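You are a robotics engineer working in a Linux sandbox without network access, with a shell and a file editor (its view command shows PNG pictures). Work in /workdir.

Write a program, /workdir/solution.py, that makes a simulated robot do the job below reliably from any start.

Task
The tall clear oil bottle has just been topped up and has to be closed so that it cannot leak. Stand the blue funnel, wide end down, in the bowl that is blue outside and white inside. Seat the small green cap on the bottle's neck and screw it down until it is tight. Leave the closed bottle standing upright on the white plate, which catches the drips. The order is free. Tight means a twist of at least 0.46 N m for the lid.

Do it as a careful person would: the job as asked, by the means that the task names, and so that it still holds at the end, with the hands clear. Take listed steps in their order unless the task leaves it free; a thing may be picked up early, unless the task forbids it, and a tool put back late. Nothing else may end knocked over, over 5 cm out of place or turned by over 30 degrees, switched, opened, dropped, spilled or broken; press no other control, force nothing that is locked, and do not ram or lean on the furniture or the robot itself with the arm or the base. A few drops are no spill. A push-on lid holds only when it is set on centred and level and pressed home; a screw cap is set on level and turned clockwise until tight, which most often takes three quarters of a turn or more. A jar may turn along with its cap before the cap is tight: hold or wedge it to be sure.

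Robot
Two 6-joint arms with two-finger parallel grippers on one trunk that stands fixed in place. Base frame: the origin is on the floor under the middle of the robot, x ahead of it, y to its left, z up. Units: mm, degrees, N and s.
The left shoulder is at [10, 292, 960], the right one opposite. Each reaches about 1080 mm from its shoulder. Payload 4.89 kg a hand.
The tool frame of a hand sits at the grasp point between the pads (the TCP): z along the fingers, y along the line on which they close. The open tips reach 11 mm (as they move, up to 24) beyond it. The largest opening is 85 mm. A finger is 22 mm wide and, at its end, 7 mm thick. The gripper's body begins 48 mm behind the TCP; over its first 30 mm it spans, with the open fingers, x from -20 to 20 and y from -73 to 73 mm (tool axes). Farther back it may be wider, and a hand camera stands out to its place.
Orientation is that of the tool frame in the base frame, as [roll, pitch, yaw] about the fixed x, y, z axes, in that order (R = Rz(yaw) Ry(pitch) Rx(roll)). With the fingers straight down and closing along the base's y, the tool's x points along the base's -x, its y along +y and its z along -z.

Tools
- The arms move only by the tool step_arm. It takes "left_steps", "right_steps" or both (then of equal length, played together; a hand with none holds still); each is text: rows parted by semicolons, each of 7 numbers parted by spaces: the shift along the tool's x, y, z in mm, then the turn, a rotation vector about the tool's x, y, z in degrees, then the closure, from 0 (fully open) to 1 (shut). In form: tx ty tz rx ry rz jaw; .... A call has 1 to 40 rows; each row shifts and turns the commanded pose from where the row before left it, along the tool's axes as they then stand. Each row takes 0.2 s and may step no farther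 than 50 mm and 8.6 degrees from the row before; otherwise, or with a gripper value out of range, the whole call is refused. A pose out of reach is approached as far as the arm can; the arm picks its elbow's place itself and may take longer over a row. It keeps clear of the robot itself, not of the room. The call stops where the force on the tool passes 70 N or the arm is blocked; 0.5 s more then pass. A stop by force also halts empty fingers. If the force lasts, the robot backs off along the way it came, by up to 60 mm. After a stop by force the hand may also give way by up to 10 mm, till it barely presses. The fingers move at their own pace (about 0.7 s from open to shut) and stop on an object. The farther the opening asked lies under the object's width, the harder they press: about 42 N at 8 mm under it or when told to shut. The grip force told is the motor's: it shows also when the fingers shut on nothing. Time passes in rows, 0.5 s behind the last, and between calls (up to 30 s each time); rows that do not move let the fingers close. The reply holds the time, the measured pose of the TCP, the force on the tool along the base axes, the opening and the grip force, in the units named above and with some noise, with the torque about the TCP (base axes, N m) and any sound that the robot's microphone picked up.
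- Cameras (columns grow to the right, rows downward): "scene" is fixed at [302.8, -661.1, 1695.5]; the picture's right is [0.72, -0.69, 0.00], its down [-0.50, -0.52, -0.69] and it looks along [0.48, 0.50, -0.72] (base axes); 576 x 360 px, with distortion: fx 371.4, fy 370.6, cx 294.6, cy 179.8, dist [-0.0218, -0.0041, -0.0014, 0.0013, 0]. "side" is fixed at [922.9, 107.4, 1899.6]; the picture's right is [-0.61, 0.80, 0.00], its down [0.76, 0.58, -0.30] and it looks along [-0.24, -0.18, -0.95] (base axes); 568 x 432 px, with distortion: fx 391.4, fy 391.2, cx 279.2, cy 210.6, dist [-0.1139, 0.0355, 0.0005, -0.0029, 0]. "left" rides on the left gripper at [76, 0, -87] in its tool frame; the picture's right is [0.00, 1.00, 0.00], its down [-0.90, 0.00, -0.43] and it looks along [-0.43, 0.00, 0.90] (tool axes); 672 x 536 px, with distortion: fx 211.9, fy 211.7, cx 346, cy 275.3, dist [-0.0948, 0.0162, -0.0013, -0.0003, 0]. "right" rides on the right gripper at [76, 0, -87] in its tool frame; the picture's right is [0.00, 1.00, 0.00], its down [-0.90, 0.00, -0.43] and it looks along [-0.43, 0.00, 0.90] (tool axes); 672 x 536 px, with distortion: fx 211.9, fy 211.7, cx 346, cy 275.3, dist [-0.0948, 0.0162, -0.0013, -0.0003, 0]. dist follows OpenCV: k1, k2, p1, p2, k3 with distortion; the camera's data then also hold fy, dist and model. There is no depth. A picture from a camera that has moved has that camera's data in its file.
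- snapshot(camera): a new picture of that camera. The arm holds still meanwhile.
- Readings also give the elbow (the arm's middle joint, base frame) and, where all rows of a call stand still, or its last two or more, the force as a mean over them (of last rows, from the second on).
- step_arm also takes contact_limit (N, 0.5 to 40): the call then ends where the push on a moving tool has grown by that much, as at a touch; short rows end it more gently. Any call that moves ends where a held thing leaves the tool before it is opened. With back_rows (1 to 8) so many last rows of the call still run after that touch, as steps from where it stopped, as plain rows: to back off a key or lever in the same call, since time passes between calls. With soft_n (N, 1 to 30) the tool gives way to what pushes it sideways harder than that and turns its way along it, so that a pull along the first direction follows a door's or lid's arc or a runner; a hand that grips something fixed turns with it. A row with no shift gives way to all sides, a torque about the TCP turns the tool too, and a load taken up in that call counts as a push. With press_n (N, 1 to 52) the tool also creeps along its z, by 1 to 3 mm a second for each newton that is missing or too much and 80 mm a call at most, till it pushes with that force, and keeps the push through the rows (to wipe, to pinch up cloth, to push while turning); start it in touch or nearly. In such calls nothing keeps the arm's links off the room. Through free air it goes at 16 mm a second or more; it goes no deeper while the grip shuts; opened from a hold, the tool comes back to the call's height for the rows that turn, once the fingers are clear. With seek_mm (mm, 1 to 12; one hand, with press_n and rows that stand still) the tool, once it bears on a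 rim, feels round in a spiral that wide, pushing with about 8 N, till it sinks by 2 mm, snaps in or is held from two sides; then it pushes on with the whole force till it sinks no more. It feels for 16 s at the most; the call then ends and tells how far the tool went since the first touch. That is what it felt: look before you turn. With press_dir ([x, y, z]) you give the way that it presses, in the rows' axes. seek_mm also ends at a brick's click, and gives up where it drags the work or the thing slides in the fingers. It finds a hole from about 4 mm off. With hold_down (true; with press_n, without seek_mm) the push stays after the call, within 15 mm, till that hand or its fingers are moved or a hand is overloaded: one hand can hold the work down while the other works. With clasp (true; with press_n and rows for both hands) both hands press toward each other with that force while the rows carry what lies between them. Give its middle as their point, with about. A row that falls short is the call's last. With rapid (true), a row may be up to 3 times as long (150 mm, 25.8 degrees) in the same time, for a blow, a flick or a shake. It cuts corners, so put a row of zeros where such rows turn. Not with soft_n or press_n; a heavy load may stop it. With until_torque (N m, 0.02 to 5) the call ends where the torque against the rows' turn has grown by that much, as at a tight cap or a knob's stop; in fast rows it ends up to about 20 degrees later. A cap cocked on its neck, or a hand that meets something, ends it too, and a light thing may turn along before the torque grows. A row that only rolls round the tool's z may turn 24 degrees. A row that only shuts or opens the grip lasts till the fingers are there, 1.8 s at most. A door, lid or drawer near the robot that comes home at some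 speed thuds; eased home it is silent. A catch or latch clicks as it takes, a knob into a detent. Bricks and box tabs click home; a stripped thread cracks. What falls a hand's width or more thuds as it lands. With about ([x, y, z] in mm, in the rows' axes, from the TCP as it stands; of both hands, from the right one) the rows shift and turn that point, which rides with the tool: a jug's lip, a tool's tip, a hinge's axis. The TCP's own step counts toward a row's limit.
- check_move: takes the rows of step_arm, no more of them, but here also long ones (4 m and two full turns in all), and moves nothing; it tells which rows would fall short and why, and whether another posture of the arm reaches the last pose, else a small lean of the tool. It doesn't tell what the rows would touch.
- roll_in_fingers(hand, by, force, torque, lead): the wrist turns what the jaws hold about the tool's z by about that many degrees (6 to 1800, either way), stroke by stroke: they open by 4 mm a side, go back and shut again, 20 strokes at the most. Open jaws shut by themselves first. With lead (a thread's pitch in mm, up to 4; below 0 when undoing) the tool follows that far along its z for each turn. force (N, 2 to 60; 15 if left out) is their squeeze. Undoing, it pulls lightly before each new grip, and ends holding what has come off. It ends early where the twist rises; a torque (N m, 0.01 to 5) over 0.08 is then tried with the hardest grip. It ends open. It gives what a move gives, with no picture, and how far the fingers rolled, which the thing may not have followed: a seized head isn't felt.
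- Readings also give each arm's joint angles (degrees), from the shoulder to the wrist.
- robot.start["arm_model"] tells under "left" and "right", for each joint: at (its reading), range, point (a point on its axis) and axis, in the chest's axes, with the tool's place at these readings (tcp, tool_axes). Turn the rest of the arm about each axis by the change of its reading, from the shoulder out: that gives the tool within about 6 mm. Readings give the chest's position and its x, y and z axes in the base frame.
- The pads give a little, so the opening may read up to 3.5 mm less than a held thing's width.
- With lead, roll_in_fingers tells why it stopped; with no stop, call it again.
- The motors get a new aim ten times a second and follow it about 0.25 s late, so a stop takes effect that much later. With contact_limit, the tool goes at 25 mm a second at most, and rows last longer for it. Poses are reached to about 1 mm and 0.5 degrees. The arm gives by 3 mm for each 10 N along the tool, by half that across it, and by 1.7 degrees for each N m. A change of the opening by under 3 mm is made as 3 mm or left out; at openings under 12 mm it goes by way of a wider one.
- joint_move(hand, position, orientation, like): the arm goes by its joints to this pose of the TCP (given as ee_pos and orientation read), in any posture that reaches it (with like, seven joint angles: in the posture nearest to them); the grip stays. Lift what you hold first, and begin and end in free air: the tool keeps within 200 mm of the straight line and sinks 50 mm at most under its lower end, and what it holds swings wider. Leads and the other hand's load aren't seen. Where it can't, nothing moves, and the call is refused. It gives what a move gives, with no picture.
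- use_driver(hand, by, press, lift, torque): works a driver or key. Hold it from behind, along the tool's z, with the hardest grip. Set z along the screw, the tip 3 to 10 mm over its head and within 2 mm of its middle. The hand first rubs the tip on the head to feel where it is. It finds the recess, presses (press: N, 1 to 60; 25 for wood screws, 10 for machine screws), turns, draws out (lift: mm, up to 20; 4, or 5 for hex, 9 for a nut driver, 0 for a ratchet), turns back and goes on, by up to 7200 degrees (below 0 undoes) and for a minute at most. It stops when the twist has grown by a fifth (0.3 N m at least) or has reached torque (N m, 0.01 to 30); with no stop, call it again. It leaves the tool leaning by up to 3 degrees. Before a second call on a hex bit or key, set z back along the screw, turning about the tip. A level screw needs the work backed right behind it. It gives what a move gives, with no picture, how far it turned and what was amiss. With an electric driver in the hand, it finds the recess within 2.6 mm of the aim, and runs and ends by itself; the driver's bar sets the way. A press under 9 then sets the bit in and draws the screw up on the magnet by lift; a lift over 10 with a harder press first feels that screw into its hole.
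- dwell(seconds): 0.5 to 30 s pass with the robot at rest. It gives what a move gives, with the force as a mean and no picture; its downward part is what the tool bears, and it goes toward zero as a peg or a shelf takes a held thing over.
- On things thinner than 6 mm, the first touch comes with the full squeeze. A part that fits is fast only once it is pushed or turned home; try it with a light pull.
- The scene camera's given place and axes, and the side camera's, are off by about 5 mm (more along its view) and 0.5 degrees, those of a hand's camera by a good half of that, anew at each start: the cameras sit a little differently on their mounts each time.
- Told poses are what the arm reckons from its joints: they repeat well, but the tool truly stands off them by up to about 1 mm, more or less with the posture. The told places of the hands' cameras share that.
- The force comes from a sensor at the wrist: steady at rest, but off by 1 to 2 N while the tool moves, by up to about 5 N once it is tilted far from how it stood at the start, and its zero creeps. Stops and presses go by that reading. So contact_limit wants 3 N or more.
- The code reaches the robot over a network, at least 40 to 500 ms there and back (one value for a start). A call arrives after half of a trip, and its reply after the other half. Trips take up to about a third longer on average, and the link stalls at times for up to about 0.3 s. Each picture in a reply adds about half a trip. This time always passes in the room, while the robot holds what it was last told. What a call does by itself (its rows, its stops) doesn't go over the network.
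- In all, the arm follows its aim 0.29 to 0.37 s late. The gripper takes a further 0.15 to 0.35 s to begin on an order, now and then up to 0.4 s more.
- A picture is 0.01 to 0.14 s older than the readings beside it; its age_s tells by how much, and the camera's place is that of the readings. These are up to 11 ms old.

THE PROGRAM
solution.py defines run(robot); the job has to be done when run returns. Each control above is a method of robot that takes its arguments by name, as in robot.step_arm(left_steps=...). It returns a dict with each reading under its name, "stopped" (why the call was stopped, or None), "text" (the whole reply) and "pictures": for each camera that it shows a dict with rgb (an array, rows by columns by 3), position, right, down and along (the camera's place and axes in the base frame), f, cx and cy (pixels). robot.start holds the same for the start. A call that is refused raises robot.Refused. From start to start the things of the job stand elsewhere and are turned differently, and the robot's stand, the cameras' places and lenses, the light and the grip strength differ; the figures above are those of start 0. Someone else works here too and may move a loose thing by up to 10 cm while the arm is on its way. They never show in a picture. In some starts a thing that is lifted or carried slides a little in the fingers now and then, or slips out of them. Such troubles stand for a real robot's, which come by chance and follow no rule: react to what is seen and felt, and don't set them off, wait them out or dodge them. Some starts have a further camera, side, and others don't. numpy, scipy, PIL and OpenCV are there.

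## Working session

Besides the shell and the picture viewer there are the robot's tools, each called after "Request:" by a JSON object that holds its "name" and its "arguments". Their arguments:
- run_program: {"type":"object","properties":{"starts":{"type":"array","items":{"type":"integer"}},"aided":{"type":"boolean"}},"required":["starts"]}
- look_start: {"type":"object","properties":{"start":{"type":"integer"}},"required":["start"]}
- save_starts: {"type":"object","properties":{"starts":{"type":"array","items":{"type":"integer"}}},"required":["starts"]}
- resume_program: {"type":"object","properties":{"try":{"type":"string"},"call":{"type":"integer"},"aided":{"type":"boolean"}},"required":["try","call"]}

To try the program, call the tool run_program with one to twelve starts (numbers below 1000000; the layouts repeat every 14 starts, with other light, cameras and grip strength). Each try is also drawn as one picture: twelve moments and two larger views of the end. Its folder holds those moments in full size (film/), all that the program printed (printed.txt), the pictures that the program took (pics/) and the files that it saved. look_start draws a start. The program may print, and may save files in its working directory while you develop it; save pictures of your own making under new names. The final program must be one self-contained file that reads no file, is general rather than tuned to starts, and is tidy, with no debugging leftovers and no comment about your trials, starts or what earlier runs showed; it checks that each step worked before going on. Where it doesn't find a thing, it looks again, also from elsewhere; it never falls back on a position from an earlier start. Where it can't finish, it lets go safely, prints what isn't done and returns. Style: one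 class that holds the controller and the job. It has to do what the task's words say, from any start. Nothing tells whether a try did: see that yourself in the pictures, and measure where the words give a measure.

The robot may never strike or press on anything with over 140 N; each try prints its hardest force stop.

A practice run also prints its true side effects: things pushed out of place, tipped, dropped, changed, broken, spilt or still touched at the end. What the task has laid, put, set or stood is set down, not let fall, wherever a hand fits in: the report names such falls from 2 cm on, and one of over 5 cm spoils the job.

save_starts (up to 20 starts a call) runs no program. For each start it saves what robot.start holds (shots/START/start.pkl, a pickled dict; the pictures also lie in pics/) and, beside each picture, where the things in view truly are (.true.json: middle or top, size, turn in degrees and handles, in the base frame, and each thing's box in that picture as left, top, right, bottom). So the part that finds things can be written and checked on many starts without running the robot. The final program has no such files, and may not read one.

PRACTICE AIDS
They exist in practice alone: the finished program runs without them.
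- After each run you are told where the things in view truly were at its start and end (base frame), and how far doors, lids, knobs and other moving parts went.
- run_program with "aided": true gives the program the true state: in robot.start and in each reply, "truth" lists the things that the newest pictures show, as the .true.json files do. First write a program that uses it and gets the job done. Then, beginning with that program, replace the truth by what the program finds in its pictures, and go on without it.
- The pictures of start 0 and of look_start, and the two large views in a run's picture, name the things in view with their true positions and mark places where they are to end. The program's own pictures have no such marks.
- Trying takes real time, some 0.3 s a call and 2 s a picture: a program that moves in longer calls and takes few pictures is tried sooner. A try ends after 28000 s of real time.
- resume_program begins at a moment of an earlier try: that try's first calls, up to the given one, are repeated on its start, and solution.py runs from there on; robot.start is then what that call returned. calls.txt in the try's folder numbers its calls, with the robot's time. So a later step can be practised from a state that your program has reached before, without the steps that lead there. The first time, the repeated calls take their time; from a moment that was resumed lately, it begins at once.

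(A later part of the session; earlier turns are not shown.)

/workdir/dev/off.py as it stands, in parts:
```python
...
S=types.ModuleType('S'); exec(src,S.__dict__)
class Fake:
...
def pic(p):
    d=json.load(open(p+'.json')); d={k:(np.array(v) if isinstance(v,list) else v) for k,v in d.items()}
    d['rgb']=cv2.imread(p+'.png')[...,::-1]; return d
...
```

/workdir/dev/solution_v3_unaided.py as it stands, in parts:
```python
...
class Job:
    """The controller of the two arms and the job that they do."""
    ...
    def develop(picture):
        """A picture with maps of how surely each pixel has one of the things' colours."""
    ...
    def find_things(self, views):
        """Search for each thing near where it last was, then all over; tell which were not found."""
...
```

```bash
cd /workdir && ls runs/041_start48211/pics | grep png | tr '\n' ' '; python3 - <<'E'
from PIL import Image
import glob,os
fs=[f for f in sorted(glob.glob('/workdir/runs/041_start48211/pics/*_left.png')) if 44<=int(os.path.basename(f)[:3])<=85]
print(fs)
W=Image.new('RGB',(448*4,357*((len(fs)+3)//4)))
for i,f in enumerate(fs): W.paste(Image.open(f).resize((448,357)),(448*(i%4),357*(i//4)))
W.save('/workdir/dev/tmp_f.png')
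E
```

```text
000_left.png 000_right.png 000_scene.png 000_side.png 003_left.png 004_right.png 015_left.png 016_right.png 021_left.png 024_left.png 026_left.png 029_left.png 034_right.png 037_right.png 039_right.png 042_right.png 047_left.png 050_left.png 062_left.png 063_right.png 068_left.png 071_left.png 077_left.png 080_left.png 082_left.png 084_left.png 094_left.png 095_right.png 100_right.png 102_right.png 104_right.png 107_right.png 112_right.png 115_right.png 117_right.png 119_right.png 125_right.png 128_right.png 130_right.png 132_right.png 163_left.png 164_right.png 168_right.png 170_right.png 182_right.png 189_left.png 190_right.png ['/workdir/runs/041_start48211/pics/047_left.png', '/workdir/runs/041_start48211/pics/050_left.png', '/workdir/runs/041_start48211/pics/062_left.png', '/workdir/runs/041_start48211/pics/068_left.png', '/workdir/runs/041_start48211/pics/071_left.png', '/workdir/runs/041_start48211/pics/077_left.png', '/workdir/runs/041_start48211/pics/080_left.png', '/workdir/runs/041_start48211/pics/082_left.png', '/workdir/runs/041_start48211/pics/084_left.png']
```

View /workdir/dev/tmp_f.png

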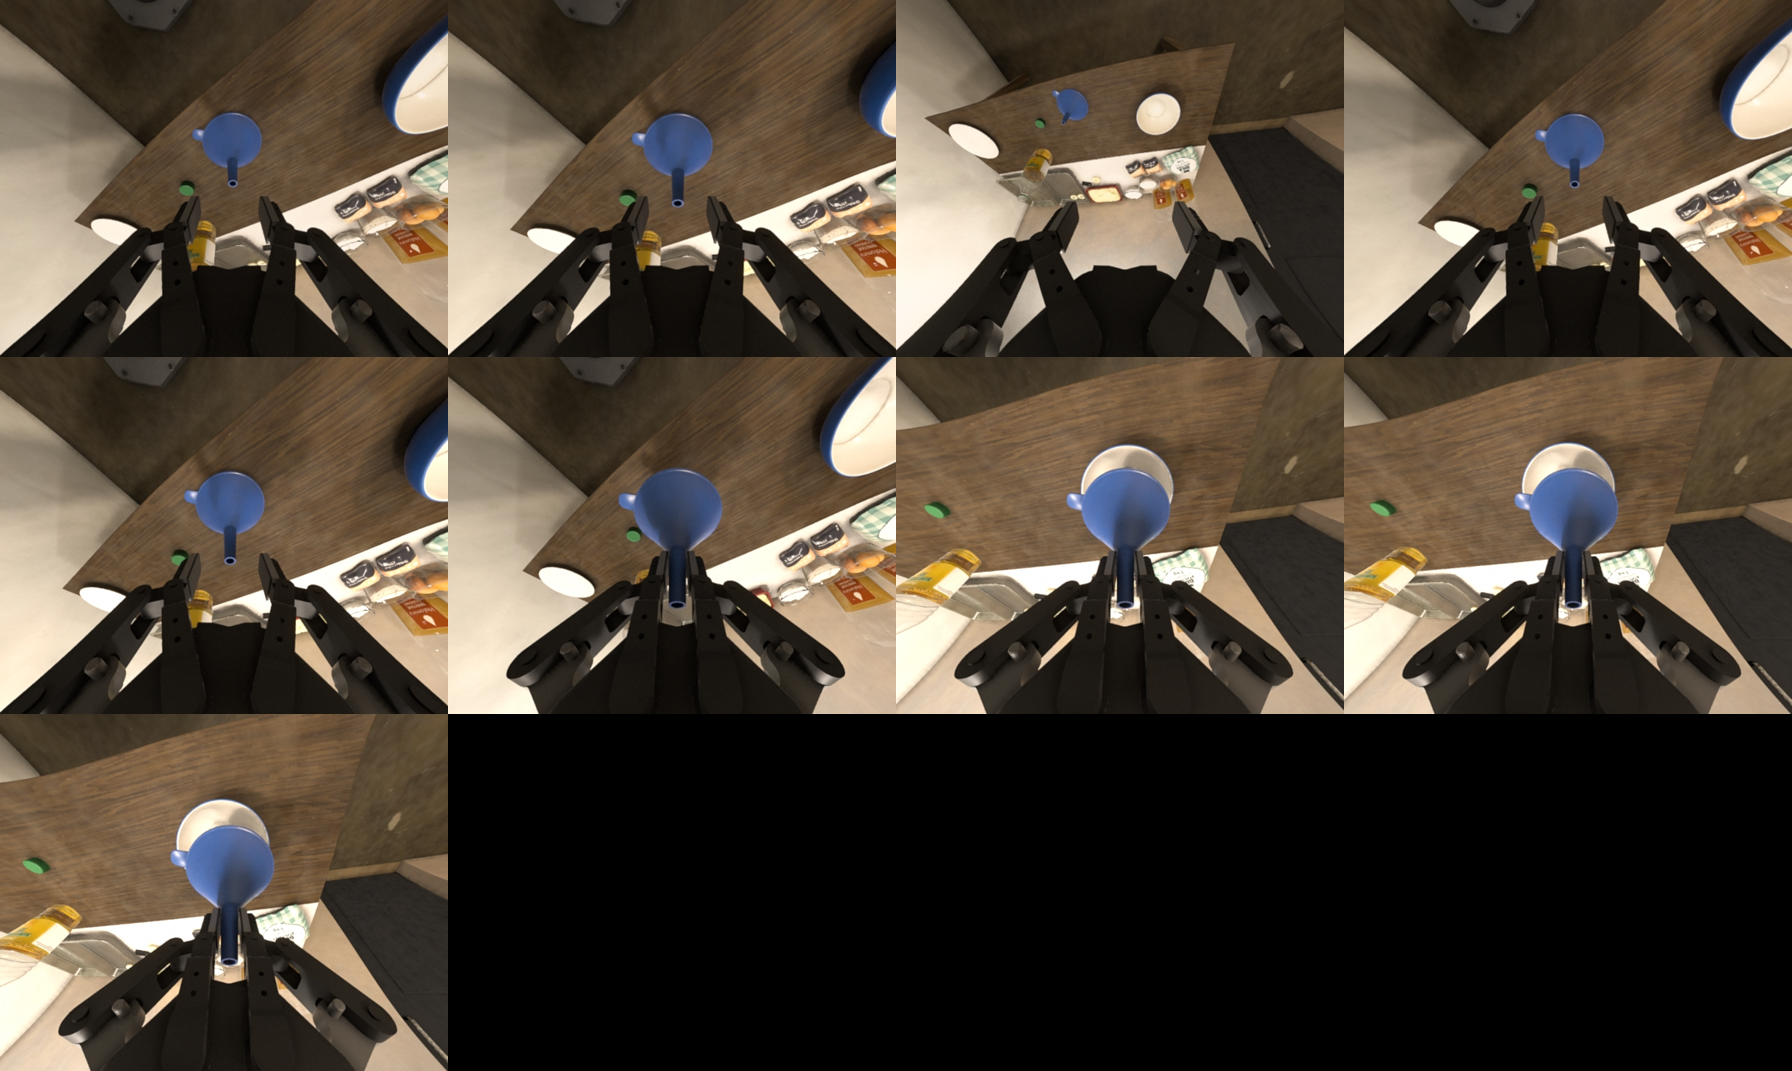

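Request:
{"name": "run_program", "arguments": {"starts": [5000,5001,5002,5003,5004,5005,5006,5007,5008,5009,5010,5011]}}

```text
start 5000: the program ran to its end; ended at 309 s after 161 calls; force stops 0; side effects: none; picture: runs/042_start5000/film.png
truly, at the start (base frame, mm): funnel middle [620.0, -63.0, 802.0], turned 102.0 degrees; glaze bowl top [608.0, 287.0, 748.0], turned 175.0 degrees; sunflower oil bottle middle [872.0, 70.0, 876.0], turned 32.0 degrees; plate top [766.0, -416.0, 746.0], turned -21.0 degrees; cereal bowl middle [608.0, 287.0, 774.0], turned 175.0 degrees
truly, at the end (base frame, mm): funnel middle [606.0, 286.0, 860.0], turned 129.0 degrees; glaze bowl top [607.0, 287.0, 748.0], turned 173.0 degrees; sunflower oil bottle middle [769.0, -415.0, 883.0], turned -6.0 degrees; plate top [766.0, -416.0, 746.0], turned -21.0 degrees; lid middle [769.0, -415.0, 1014.0], turned 150.0 degrees
The cap took 0.68 N m after 266 degrees.
The job is done.

start 5001: the program ran to its end; ended at 317 s after 174 calls; force stops 0; side effects: none; picture: runs/042_start5001/film.png
truly, at the start (base frame, mm): funnel middle [706.0, 126.0, 802.0], turned -135.0 degrees; glaze bowl top [769.0, 452.0, 748.0], turned 136.0 degrees; sunflower oil bottle middle [862.0, 87.0, 876.0], turned -70.0 degrees; plate top [694.0, -437.0, 746.0], turned -138.0 degrees
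truly, at the end (base frame, mm): funnel middle [768.0, 453.0, 860.0], turned -108.0 degrees; glaze bowl top [769.0, 452.0, 748.0], turned 135.0 degrees; sunflower oil bottle middle [691.0, -441.0, 883.0], turned -119.0 degrees; plate top [694.0, -437.0, 746.0], turned -138.0 degrees; lid middle [691.0, -441.0, 1014.0], turned 133.0 degrees
The cap took 0.66 N m after 281 degrees.
The job is done.

start 5002: the program ran to its end; ended at 376 s after 174 calls; force stops 0; side effects: none; picture: runs/042_start5002/film.png
truly, at the start (base frame, mm): funnel middle [889.0, 151.0, 802.0], turned -20.0 degrees; glaze bowl top [690.0, 261.0, 748.0], turned -121.0 degrees; sunflower oil bottle middle [640.0, -75.0, 876.0], turned -68.0 degrees; plate top [828.0, -480.0, 746.0], turned -125.0 degrees
truly, at the end (base frame, mm): funnel middle [690.0, 262.0, 861.0], turned -15.0 degrees; glaze bowl top [690.0, 262.0, 748.0], turned -122.0 degrees; sunflower oil bottle middle [827.0, -480.0, 883.0], turned -108.0 degrees; plate top [828.0, -480.0, 746.0], turned -125.0 degrees; lid middle [827.0, -480.0, 1014.0], turned 39.0 degrees
Setback: the funnel has moved.
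The cap took 0.70 N m after 272 degrees.
The job is done.

start 5003: the program ran to its end; ended at 437 s after 179 calls; force stops 0; side effects: none; picture: runs/042_start5003/film.png
truly, at the start (base frame, mm): funnel middle [920.0, 130.0, 802.0], turned 55.0 degrees; glaze bowl top [787.0, 363.0, 748.0], turned -119.0 degrees; sunflower oil bottle middle [915.0, -54.0, 876.0], turned 23.0 degrees; plate top [760.0, -599.0, 746.0], turned -115.0 degrees
truly, at the end (base frame, mm): funnel middle [786.0, 360.0, 861.0], turned 70.0 degrees; glaze bowl top [785.0, 359.0, 748.0], turned -118.0 degrees; sunflower oil bottle middle [762.0, -602.0, 883.0], turned -19.0 degrees; plate top [760.0, -599.0, 746.0], turned -115.0 degrees; lid middle [762.0, -602.0, 1014.0], turned 61.0 degrees
The cap took 0.69 N m after 271 degrees.
The job is done.

start 5004: the program ran to its end; ended at 327 s after 173 calls; force stops 0; side effects: none; picture: runs/042_start5004/film.png
truly, at the start (base frame, mm): funnel middle [725.0, 197.0, 802.0], turned 159.0 degrees; glaze bowl top [799.0, 424.0, 748.0], turned 124.0 degrees; sunflower oil bottle middle [943.0, -47.0, 876.0], turned -80.0 degrees; plate top [859.0, -355.0, 746.0], turned -150.0 degrees
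truly, at the end (base frame, mm): funnel middle [801.0, 422.0, 860.0], turned -179.0 degrees; glaze bowl top [802.0, 424.0, 748.0], turned 123.0 degrees; sunflower oil bottle middle [861.0, -354.0, 883.0], turned -104.0 degrees; plate top [859.0, -355.0, 746.0], turned -150.0 degrees; lid middle [861.0, -354.0, 1014.0], turned 54.0 degrees
Setback: the funnel has moved.
The cap took 0.70 N m after 270 degrees.
The job is done.

start 5005: the program ran to its end; ended at 351 s after 170 calls; force stops 0; side effects: none; picture: runs/042_start5005/film.png
truly, at the start (base frame, mm): funnel middle [768.0, 224.0, 802.0], turned -12.0 degrees; glaze bowl top [727.0, 451.0, 748.0], turned 75.0 degrees; sunflower oil bottle middle [906.0, -106.0, 876.0], turned 170.0 degrees; plate top [859.0, -340.0, 746.0], turned -17.0 degrees
truly, at the end (base frame, mm): funnel middle [726.0, 448.0, 861.0], turned 6.0 degrees; glaze bowl top [725.0, 449.0, 748.0], turned 76.0 degrees; sunflower oil bottle middle [855.0, -344.0, 883.0], turned 154.0 degrees; plate top [859.0, -340.0, 746.0], turned -17.0 degrees; lid middle [855.0, -344.0, 1014.0], turned 55.0 degrees
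The cap took 0.67 N m after 267 degrees.
The job is done.

start 5006: the program ran to its end; ended at 320 s after 170 calls; force stops 0; side effects: none; picture: runs/042_start5006/film.png
truly, at the start (base frame, mm): funnel middle [647.0, 241.0, 802.0], turned -86.0 degrees; glaze bowl top [751.0, 453.0, 748.0], turned -107.0 degrees; sunflower oil bottle middle [945.0, -39.0, 876.0], turned -66.0 degrees; plate top [844.0, -489.0, 746.0], turned 88.0 degrees; lid middle [730.0, -150.0, 749.0], turned -90.0 degrees
truly, at the end (base frame, mm): funnel middle [750.0, 453.0, 860.0], turned -63.0 degrees; sunflower oil bottle middle [848.0, -490.0, 883.0], turned -94.0 degrees; plate top [844.0, -489.0, 746.0], turned 88.0 degrees; lid middle [848.0, -490.0, 1014.0], turned 139.0 degrees
Setback: the funnel has moved.
The cap took 0.66 N m after 262 degrees.
The job is done.

start 5007: the program ran to its end; ended at 325 s after 160 calls; force stops 0; side effects: none; picture: runs/042_start5007/film.png
truly, at the start (base frame, mm): funnel middle [641.0, 1.0, 802.0], turned -140.0 degrees; glaze bowl top [710.0, 314.0, 748.0], turned 143.0 degrees; sunflower oil bottle middle [842.0, -247.0, 876.0], turned -98.0 degrees; plate top [691.0, -528.0, 746.0], turned -170.0 degrees
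truly, at the end (base frame, mm): funnel middle [710.0, 315.0, 859.0], turned -114.0 degrees; glaze bowl top [711.0, 315.0, 748.0], turned 145.0 degrees; sunflower oil bottle middle [686.0, -531.0, 883.0], turned -122.0 degrees; plate top [691.0, -528.0, 746.0], turned -170.0 degrees; lid middle [686.0, -531.0, 1014.0], turned 130.0 degrees
Setback: the funnel has slid in the fingers.
The cap took 0.68 N m after 266 degrees.
The job is done.

start 5008: the program ran to its end; ended at 334 s after 174 calls; force stops 0; side effects: none; picture: runs/042_start5008/film.png
truly, at the start (base frame, mm): funnel middle [740.0, 95.0, 802.0], turned -127.0 degrees; glaze bowl top [808.0, 336.0, 748.0], turned -55.0 degrees; sunflower oil bottle middle [980.0, 108.0, 876.0], turned -43.0 degrees; plate top [845.0, -532.0, 746.0], turned -138.0 degrees
truly, at the end (base frame, mm): funnel middle [810.0, 337.0, 861.0], turned -109.0 degrees; glaze bowl top [809.0, 338.0, 748.0], turned -55.0 degrees; sunflower oil bottle middle [840.0, -533.0, 883.0], turned -95.0 degrees; plate top [845.0, -532.0, 746.0], turned -138.0 degrees; lid middle [840.0, -533.0, 1014.0], turned 135.0 degrees
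Setback: the funnel has moved.
The cap took 0.73 N m after 272 degrees.
The job is done.

start 5009: the program ran to its end; ended at 331 s after 173 calls; force stops 0; side effects: none; picture: runs/042_start5009/film.png
truly, at the start (base frame, mm): funnel middle [686.0, 58.0, 802.0], turned 122.0 degrees; glaze bowl top [688.0, 398.0, 748.0], turned 30.0 degrees; sunflower oil bottle middle [832.0, 72.0, 876.0], turned 76.0 degrees; plate top [738.0, -491.0, 746.0], turned 125.0 degrees
truly, at the end (base frame, mm): funnel middle [686.0, 397.0, 859.0], turned 150.0 degrees; glaze bowl top [686.0, 397.0, 748.0], turned 29.0 degrees; sunflower oil bottle middle [736.0, -491.0, 883.0], turned 26.0 degrees; plate top [738.0, -491.0, 746.0], turned 125.0 degrees; lid middle [736.0, -491.0, 1014.0], turned 136.0 degrees
The cap took 0.70 N m after 274 degrees.
The job is done.

start 5010: the program ran to its end; ended at 348 s after 170 calls; force stops 0; side effects: none; picture: runs/042_start5010/film.png
truly, at the start (base frame, mm): funnel middle [775.0, 76.0, 802.0], turned 43.0 degrees; glaze bowl top [872.0, 363.0, 748.0], turned 163.0 degrees; sunflower oil bottle middle [962.0, -38.0, 876.0], turned -47.0 degrees; plate top [899.0, -481.0, 746.0], turned -9.0 degrees
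truly, at the end (base frame, mm): funnel middle [870.0, 361.0, 861.0], turned 70.0 degrees; glaze bowl top [870.0, 360.0, 748.0], turned 162.0 degrees; sunflower oil bottle middle [902.0, -478.0, 883.0], turned -70.0 degrees; plate top [899.0, -481.0, 746.0], turned -9.0 degrees
The cap took 0.69 N m after 265 degrees.
The job is done.

start 5011: the program ran to its end; ended at 266 s after 139 calls; force stops 0; side effects: none; picture: runs/042_start5011/film.png
truly, at the start (base frame, mm): funnel middle [929.0, -57.0, 802.0], turned 3.0 degrees; glaze bowl top [739.0, 243.0, 748.0], turned -140.0 degrees; sunflower oil bottle middle [793.0, -92.0, 876.0], turned 6.0 degrees; plate top [799.0, -407.0, 746.0], turned -176.0 degrees
truly, at the end (base frame, mm): funnel middle [739.0, 240.0, 860.0], turned 17.0 degrees; glaze bowl top [738.0, 241.0, 748.0], turned -138.0 degrees; sunflower oil bottle middle [799.0, -410.0, 883.0], turned -23.0 degrees; plate top [799.0, -407.0, 746.0], turned -176.0 degrees; lid middle [799.0, -410.0, 1014.0], turned 113.0 degrees
The cap took 0.70 N m after 271 degrees.
The job is done.
```

```bash
cd /workdir && cmp solution.py runs/042_start5011/solution.py && cmp solution.py runs/039_start3000/solution.py && echo same file
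cat runs/039_*/printed.txt runs/04[0-2]_*/printed.txt | grep -v "cap took" | cut -c1-110 | sort | uniq -c
cat runs/039_*/printed.txt runs/04[0-2]_*/printed.txt | grep "cap took" | awk '{print $4}' | sort -n | sed -n '1p;$p'
python3 - <<'E'
import glob,os,json,numpy as np
for run in sorted(glob.glob('runs/039_*')+glob.glob('runs/04[0-2]_*')):
    fs=[os.path.basename(f)[:-4] for f in sorted(glob.glob(run+'/pics/*.png')) if not os.path.basename(f).startswith('000')]
    seq=[(int(f[:3]),f[4:]) for f in fs]
    cuts=[i for i in range(len(seq)-1) if seq[i][1]=='left' and seq[i+1]==(seq[i][0]+1,'right')]
    parts=[''.join(c[0] for _,c in seq[a+2:b]) for a,b in zip(cuts,cuts[1:])]
    sb=open(run+'/printed.txt').read().count('Setback')
    print(run[9:],int(run.split('start')[1])%14,sb,parts[1:])
E
```

```text
same file
      9 Setback: the funnel has moved.
      2 Setback: the funnel has slid in the fingers.
      1 Setback: the left hand stopped in row 8 (left hand): the held thing left the tool; the commanded pose is now t
      1 Setback: the right hand stopped in row 25 (right hand): the held thing left the tool; the commanded pose is no
     48 The job is done.
0.65
0.81
start3000 4 0 ['llllrrrrllllll', 'rr', 'rr', 'rrrrrrrrrrrr', 'rrr']
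start3001 5 0 ['llllrrrrlllll', 'rr', 'rrrrrrrrrrrr', 'rrrr']
start3002 6 0 ['llllrrrrlllll', 'rr', 'rrrrrrrrrrrr', 'rrr']
start3003 7 1 ['llllrrrrll', 'llllll', 'rr', 'rrrrrrrrrrrr', 'rrrr']
start3004 8 0 ['llllrrrrlllll', 'rrlrrrrrrrrrrrrr', 'rrrr']
start3005 9 1 ['llllrrrrlllll', 'rrrrr', 'rrrrrrrrrrrr', 'rrr']
start3006 10 0 ['llllrrrrlllll', 'll', 'rrrrrrrrrrrr', 'rrr']
start3007 11 0 ['llllrrrrlllll', 'll', 'll', 'rrrrrrrrrrrr', 'rrrr']
start3008 12 0 ['llllrrrrlllll', 'rr', 'rrrrrrrrrrrr', 'rrr']
start3009 13 0 ['llllrrrrlllll', 'rrrrrrrrrrrr', 'rrr']
start3010 0 1 ['llllrrrrl', 'll', 'rrrrrrrrrrrr', 'rrr', 'lllll']
start3011 1 1 ['llllrrrrlll', 'llllll', 'll', 'rrrrrrrrrrrr', 'rrrr']
start3012 2 0 ['llllrrrrlllll', 'll', 'rrrrrrrrrrrr', 'rrrr']
start3013 3 0 ['llllrrrrllllllll', 'lllrrrrrrrrrrrrr', 'rrrr']
start3014 4 0 ['llllrrrrlllll', 'rr', 'rrrrrrrrrrrr', 'rrr']
start3015 5 0 ['llllrrrrllllll', 'rr', 'rrrrrrrrrrrr', 'rrrr']
start3016 6 0 ['llllrrrrlllllll', 'rr', 'rrrrrrrrrrrr', 'rrrr']
start3017 7 0 ['llllrrrrlllll', 'rr', 'rrrrrrrrrrrr', 'rrr']
start3018 8 0 ['llllrrrrllllll', 'rr', 'rrrrrrrrrrrr', 'rrr']
start3019 9 0 ['llllrrrrlllll', 'rrrrrrrrrrrr', 'rrrr']
start3020 10 0 ['llllrrrrlllll', 'll', 'rrrrrrrrrrrr', 'rrr']
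start3021 11 0 ['llllrrrrllllll', 'll', 'rrrrrrrrrrrr', 'rrrr']
start3022 12 1 ['llllrrrrll', 'lllll', 'rr', 'rrrrrrrrrrrr', 'rrr']
start3023 13 0 ['llllrrrrlllll', 'rrrrrrrrrrrr', 'rrr']
start130977 7 0 ['llllrrrrlllll', 'rrlrrrrrrrrrrrrr', 'rrr']
start207450 12 0 ['llllrrrrlllll', 'rr', 'rrrrrrrrrrrr', 'rrr']
start333333 7 0 ['llllrrrrlllll', 'rrlrrrrrrrrrrrrr', 'rrrr']
start415926 0 0 ['llllrrrrllllll', 'll', 'rrrrrrrrrrrr', 'rrr']
start48211 9 1 ['llllrrrrll', 'llllll', 'rrrrrrrrrrrr', 'rrr']
start502648 6 0 ['llllrrrrlllll', '', 'rr', 'rrrrrrrrrrrr', '', 'rrr', '']
start618033 3 0 ['llllrrrrlllll', 'll', 'rrrrrrrrrrrr', 'rrr']
start707106 8 1 ['llllrrrrll', 'lllll', 'rr', 'rr', 'rrrrrrrrrrrr', 'rrr']
start771234 2 1 ['llllrrrrll', 'lllll', 'll', 'rrrrrrrrrrrr', 'rrr', '']
start866025 13 0 ['llllrrrrllllll', 'rrrrrrrrrrrr', 'rrrr']
start914271 1 0 ['llllrrrrllllll', 'll', 'rrrrrrrrrrrr', 'rrrr']
start987654 10 0 ['ll', 'rrrrrrrrrrrr', 'rrr']
start5000 2 0 ['ll', 'rrrrrrrrrrrr', 'rrr']
start5001 3 0 ['llllrrrrllllllll', 'll', 'rrrrrrrrrrrr', 'rrr']
start5002 4 1 ['llllrrrrll', 'lllll', 'rr', 'rrrrrrrrrrrr', 'rrr']
start5003 5 0 ['llllrrrrlllll', 'rrlrrrrrrrrrrrrr', 'rrr', '']
start5004 6 1 ['llllrrrrll', 'lllll', 'rr', 'rrrrrrrrrrrr', 'rrr']
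start5005 7 0 ['llllrrrrrrrrllllll', 'rr', 'rrrrrrrrrrrr', 'rrr']
start5006 8 1 ['llllrrrrll', 'lllll', 'rr', 'rrrrrrrrrrrr', 'rrr']
start5007 9 1 ['llllrrrrlll', 'llllllrrrrrrrrrrrrr', 'rrr']
start5008 10 1 ['llllrrrrll', 'lllll', 'll', 'rrrrrrrrrrrr', 'rrr']
start5009 11 0 ['llllrrrrllllll', 'll', 'rrrrrrrrrrrr', 'rrrr']
start5010 12 0 ['llllrrrrlllll', 'rr', 'rrrrrrrrrrrr', 'rrrr']
start5011 13 0 ['llllrrrrlllll', 'rrrrrrrrrrrr', 'rrr']
```

View /workdir/runs/042_start5010/film.png

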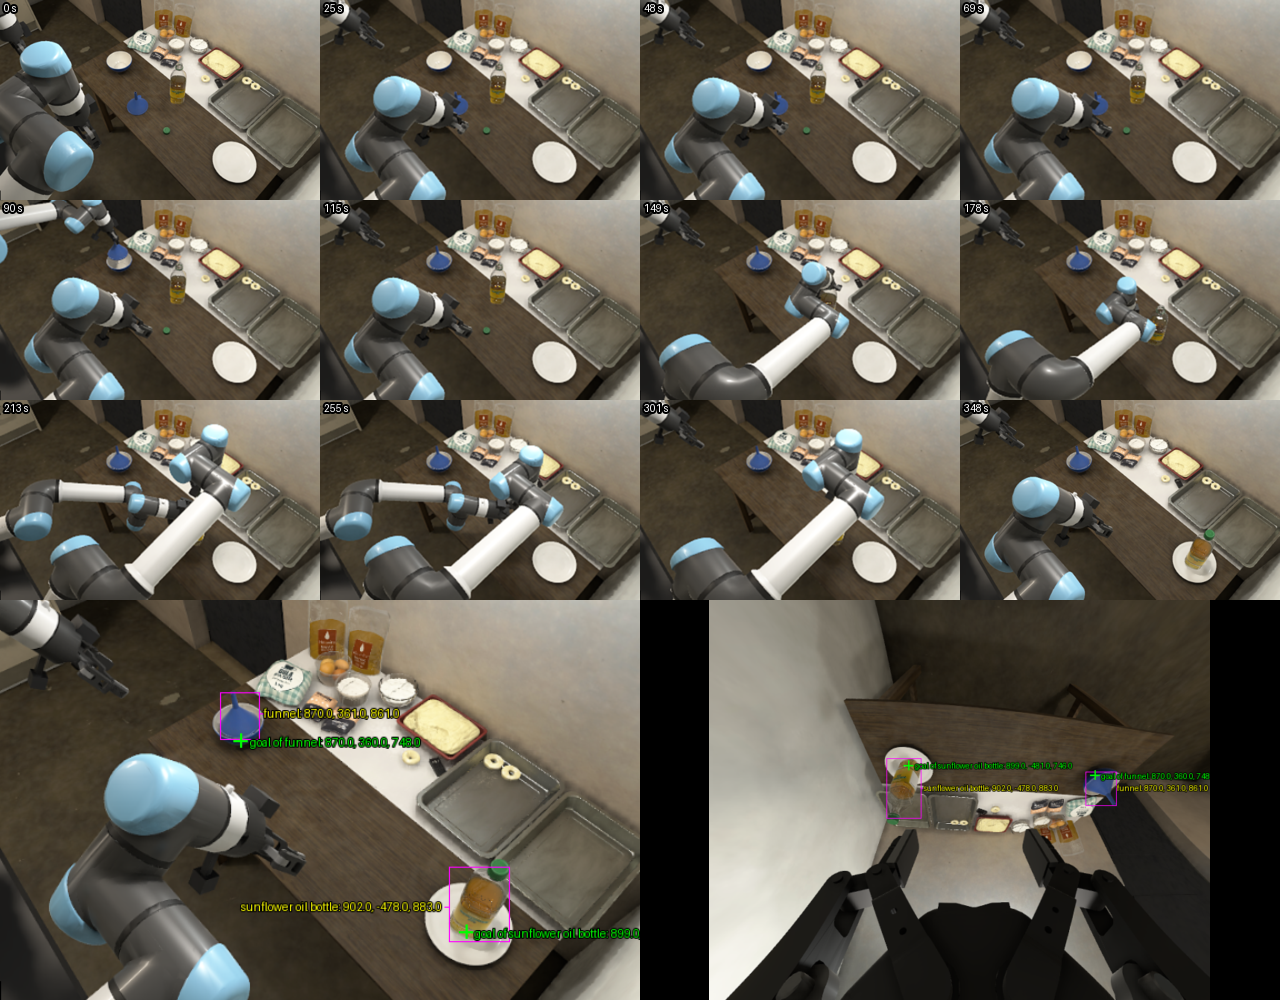

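```bash
cd /workdir && cat > dev/survscore.py <<'E'
import sys; sys.path.insert(0,'dev')
from off import *
np.set_printoptions(precision=2)
for run in sys.argv[1:]:
    fs=[f[:-4] for f in sorted(glob.glob(run+'/pics/*.png')) if not os.path.basename(f).startswith('000')]
    seq=[(int(os.path.basename(f)[:3]),os.path.basename(f)[4:]) for f in fs]
    cuts=[i for i in range(len(seq)-1) if seq[i][1]=='left' and seq[i+1]==(seq[i][0]+1,'right')]
    K=S.Job(Fake()); K.table=740.
    log=[]; orig=K.search
    def search(thing,*a,**k):
        p,q=orig(thing,*a,**k); log.append('%s %.2f'%(thing,q)); return p,q
    K.search=search
    print(run)
    for i in cuts[1:]:
        log.clear(); m=K.find_things([K.develop(pic(f)) for f in fs[i:i+2]])
        print('  ',seq[i][0],m,', '.join(log))
E
python3 dev/survscore.py runs/041_start502648 runs/041_start771234 runs/042_start5003
```

```text
runs/041_start502648
   15 [] plate 1.00, filled 0.91, bottle 0.48, funnel 0.84, cap 0.98, closed 0.00
   70 ['bowl'] plate 0.99, filled 0.50, filled 0.50, bottle 0.45, funnel 0.04, funnel 0.62, cap 0.99, closed 0.00
   75 [] plate 0.98, filled 0.60, bottle 0.42, funnel 0.55, funnel 0.55, cap 0.92, closed 0.00
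   102 [] plate 0.99, filled 0.52, bottle 0.32, funnel 0.61, cap 0.99, closed 0.19
   177 ['bowl'] plate 0.99, filled 0.49, filled 0.49, bottle 0.39, funnel 0.62, cap 0.00, cap 0.30, closed 0.98
   181 [] plate 0.99, filled 0.70, bottle 0.50, funnel 0.57, funnel 0.53, cap 0.00, cap 0.30, closed 1.00
   207 ['bowl'] plate 0.79, filled 0.49, filled 0.49, bottle 0.00, bottle 0.33, funnel 0.63, cap 0.00, cap 0.32, closed 1.00
   211 [] plate 0.83, filled 0.69, bottle 0.26, funnel 0.56, funnel 0.55, cap 0.00, cap 0.29, closed 1.00
runs/041_start771234
   14 [] plate 0.98, filled 1.00, bottle 0.34, funnel 0.90, cap 0.97, closed 0.00
   52 [] plate 1.00, filled 1.00, bottle 0.35, funnel 0.90, cap 0.96, closed 0.33
   82 [] plate 0.97, filled 0.80, bottle 0.36, funnel 0.00, funnel 0.52, cap 0.97, closed 0.00
   108 [] plate 1.00, filled 0.80, bottle 0.24, funnel 0.53, funnel 0.52, cap 0.95, closed 0.23
   181 [] plate 1.00, filled 0.79, bottle 0.22, funnel 0.52, funnel 0.52, cap 0.00, cap 0.43, closed 1.00
   207 ['cap'] plate 0.82, filled 0.80, bottle 0.00, bottle 0.34, funnel 0.53, funnel 0.52, cap 0.00, cap 0.33, closed 0.59
   211 [] plate 0.80, filled 0.86, bottle 0.23, funnel 0.47, funnel 0.47, cap 0.00, cap 0.35, closed 0.90
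runs/042_start5003
   17 [] plate 0.91, filled 0.94, bottle 0.48, funnel 0.94, cap 0.97, closed 0.00
   75 [] plate 0.91, filled 0.70, bottle 0.50, funnel 0.00, funnel 0.50, cap 0.96, closed 0.00
   183 [] plate 0.91, filled 0.70, bottle 0.32, funnel 0.49, funnel 0.49, cap 0.00, cap 0.32, closed 1.00
   212 [] plate 0.77, filled 0.68, bottle 0.00, bottle 0.21, funnel 0.45, funnel 0.45, cap 0.00, cap 0.33, closed 1.00
   216 [] plate 0.75, filled 0.73, bottle 0.26, funnel 0.54, funnel 0.43, cap 0.00, cap 0.33, closed 1.00
```

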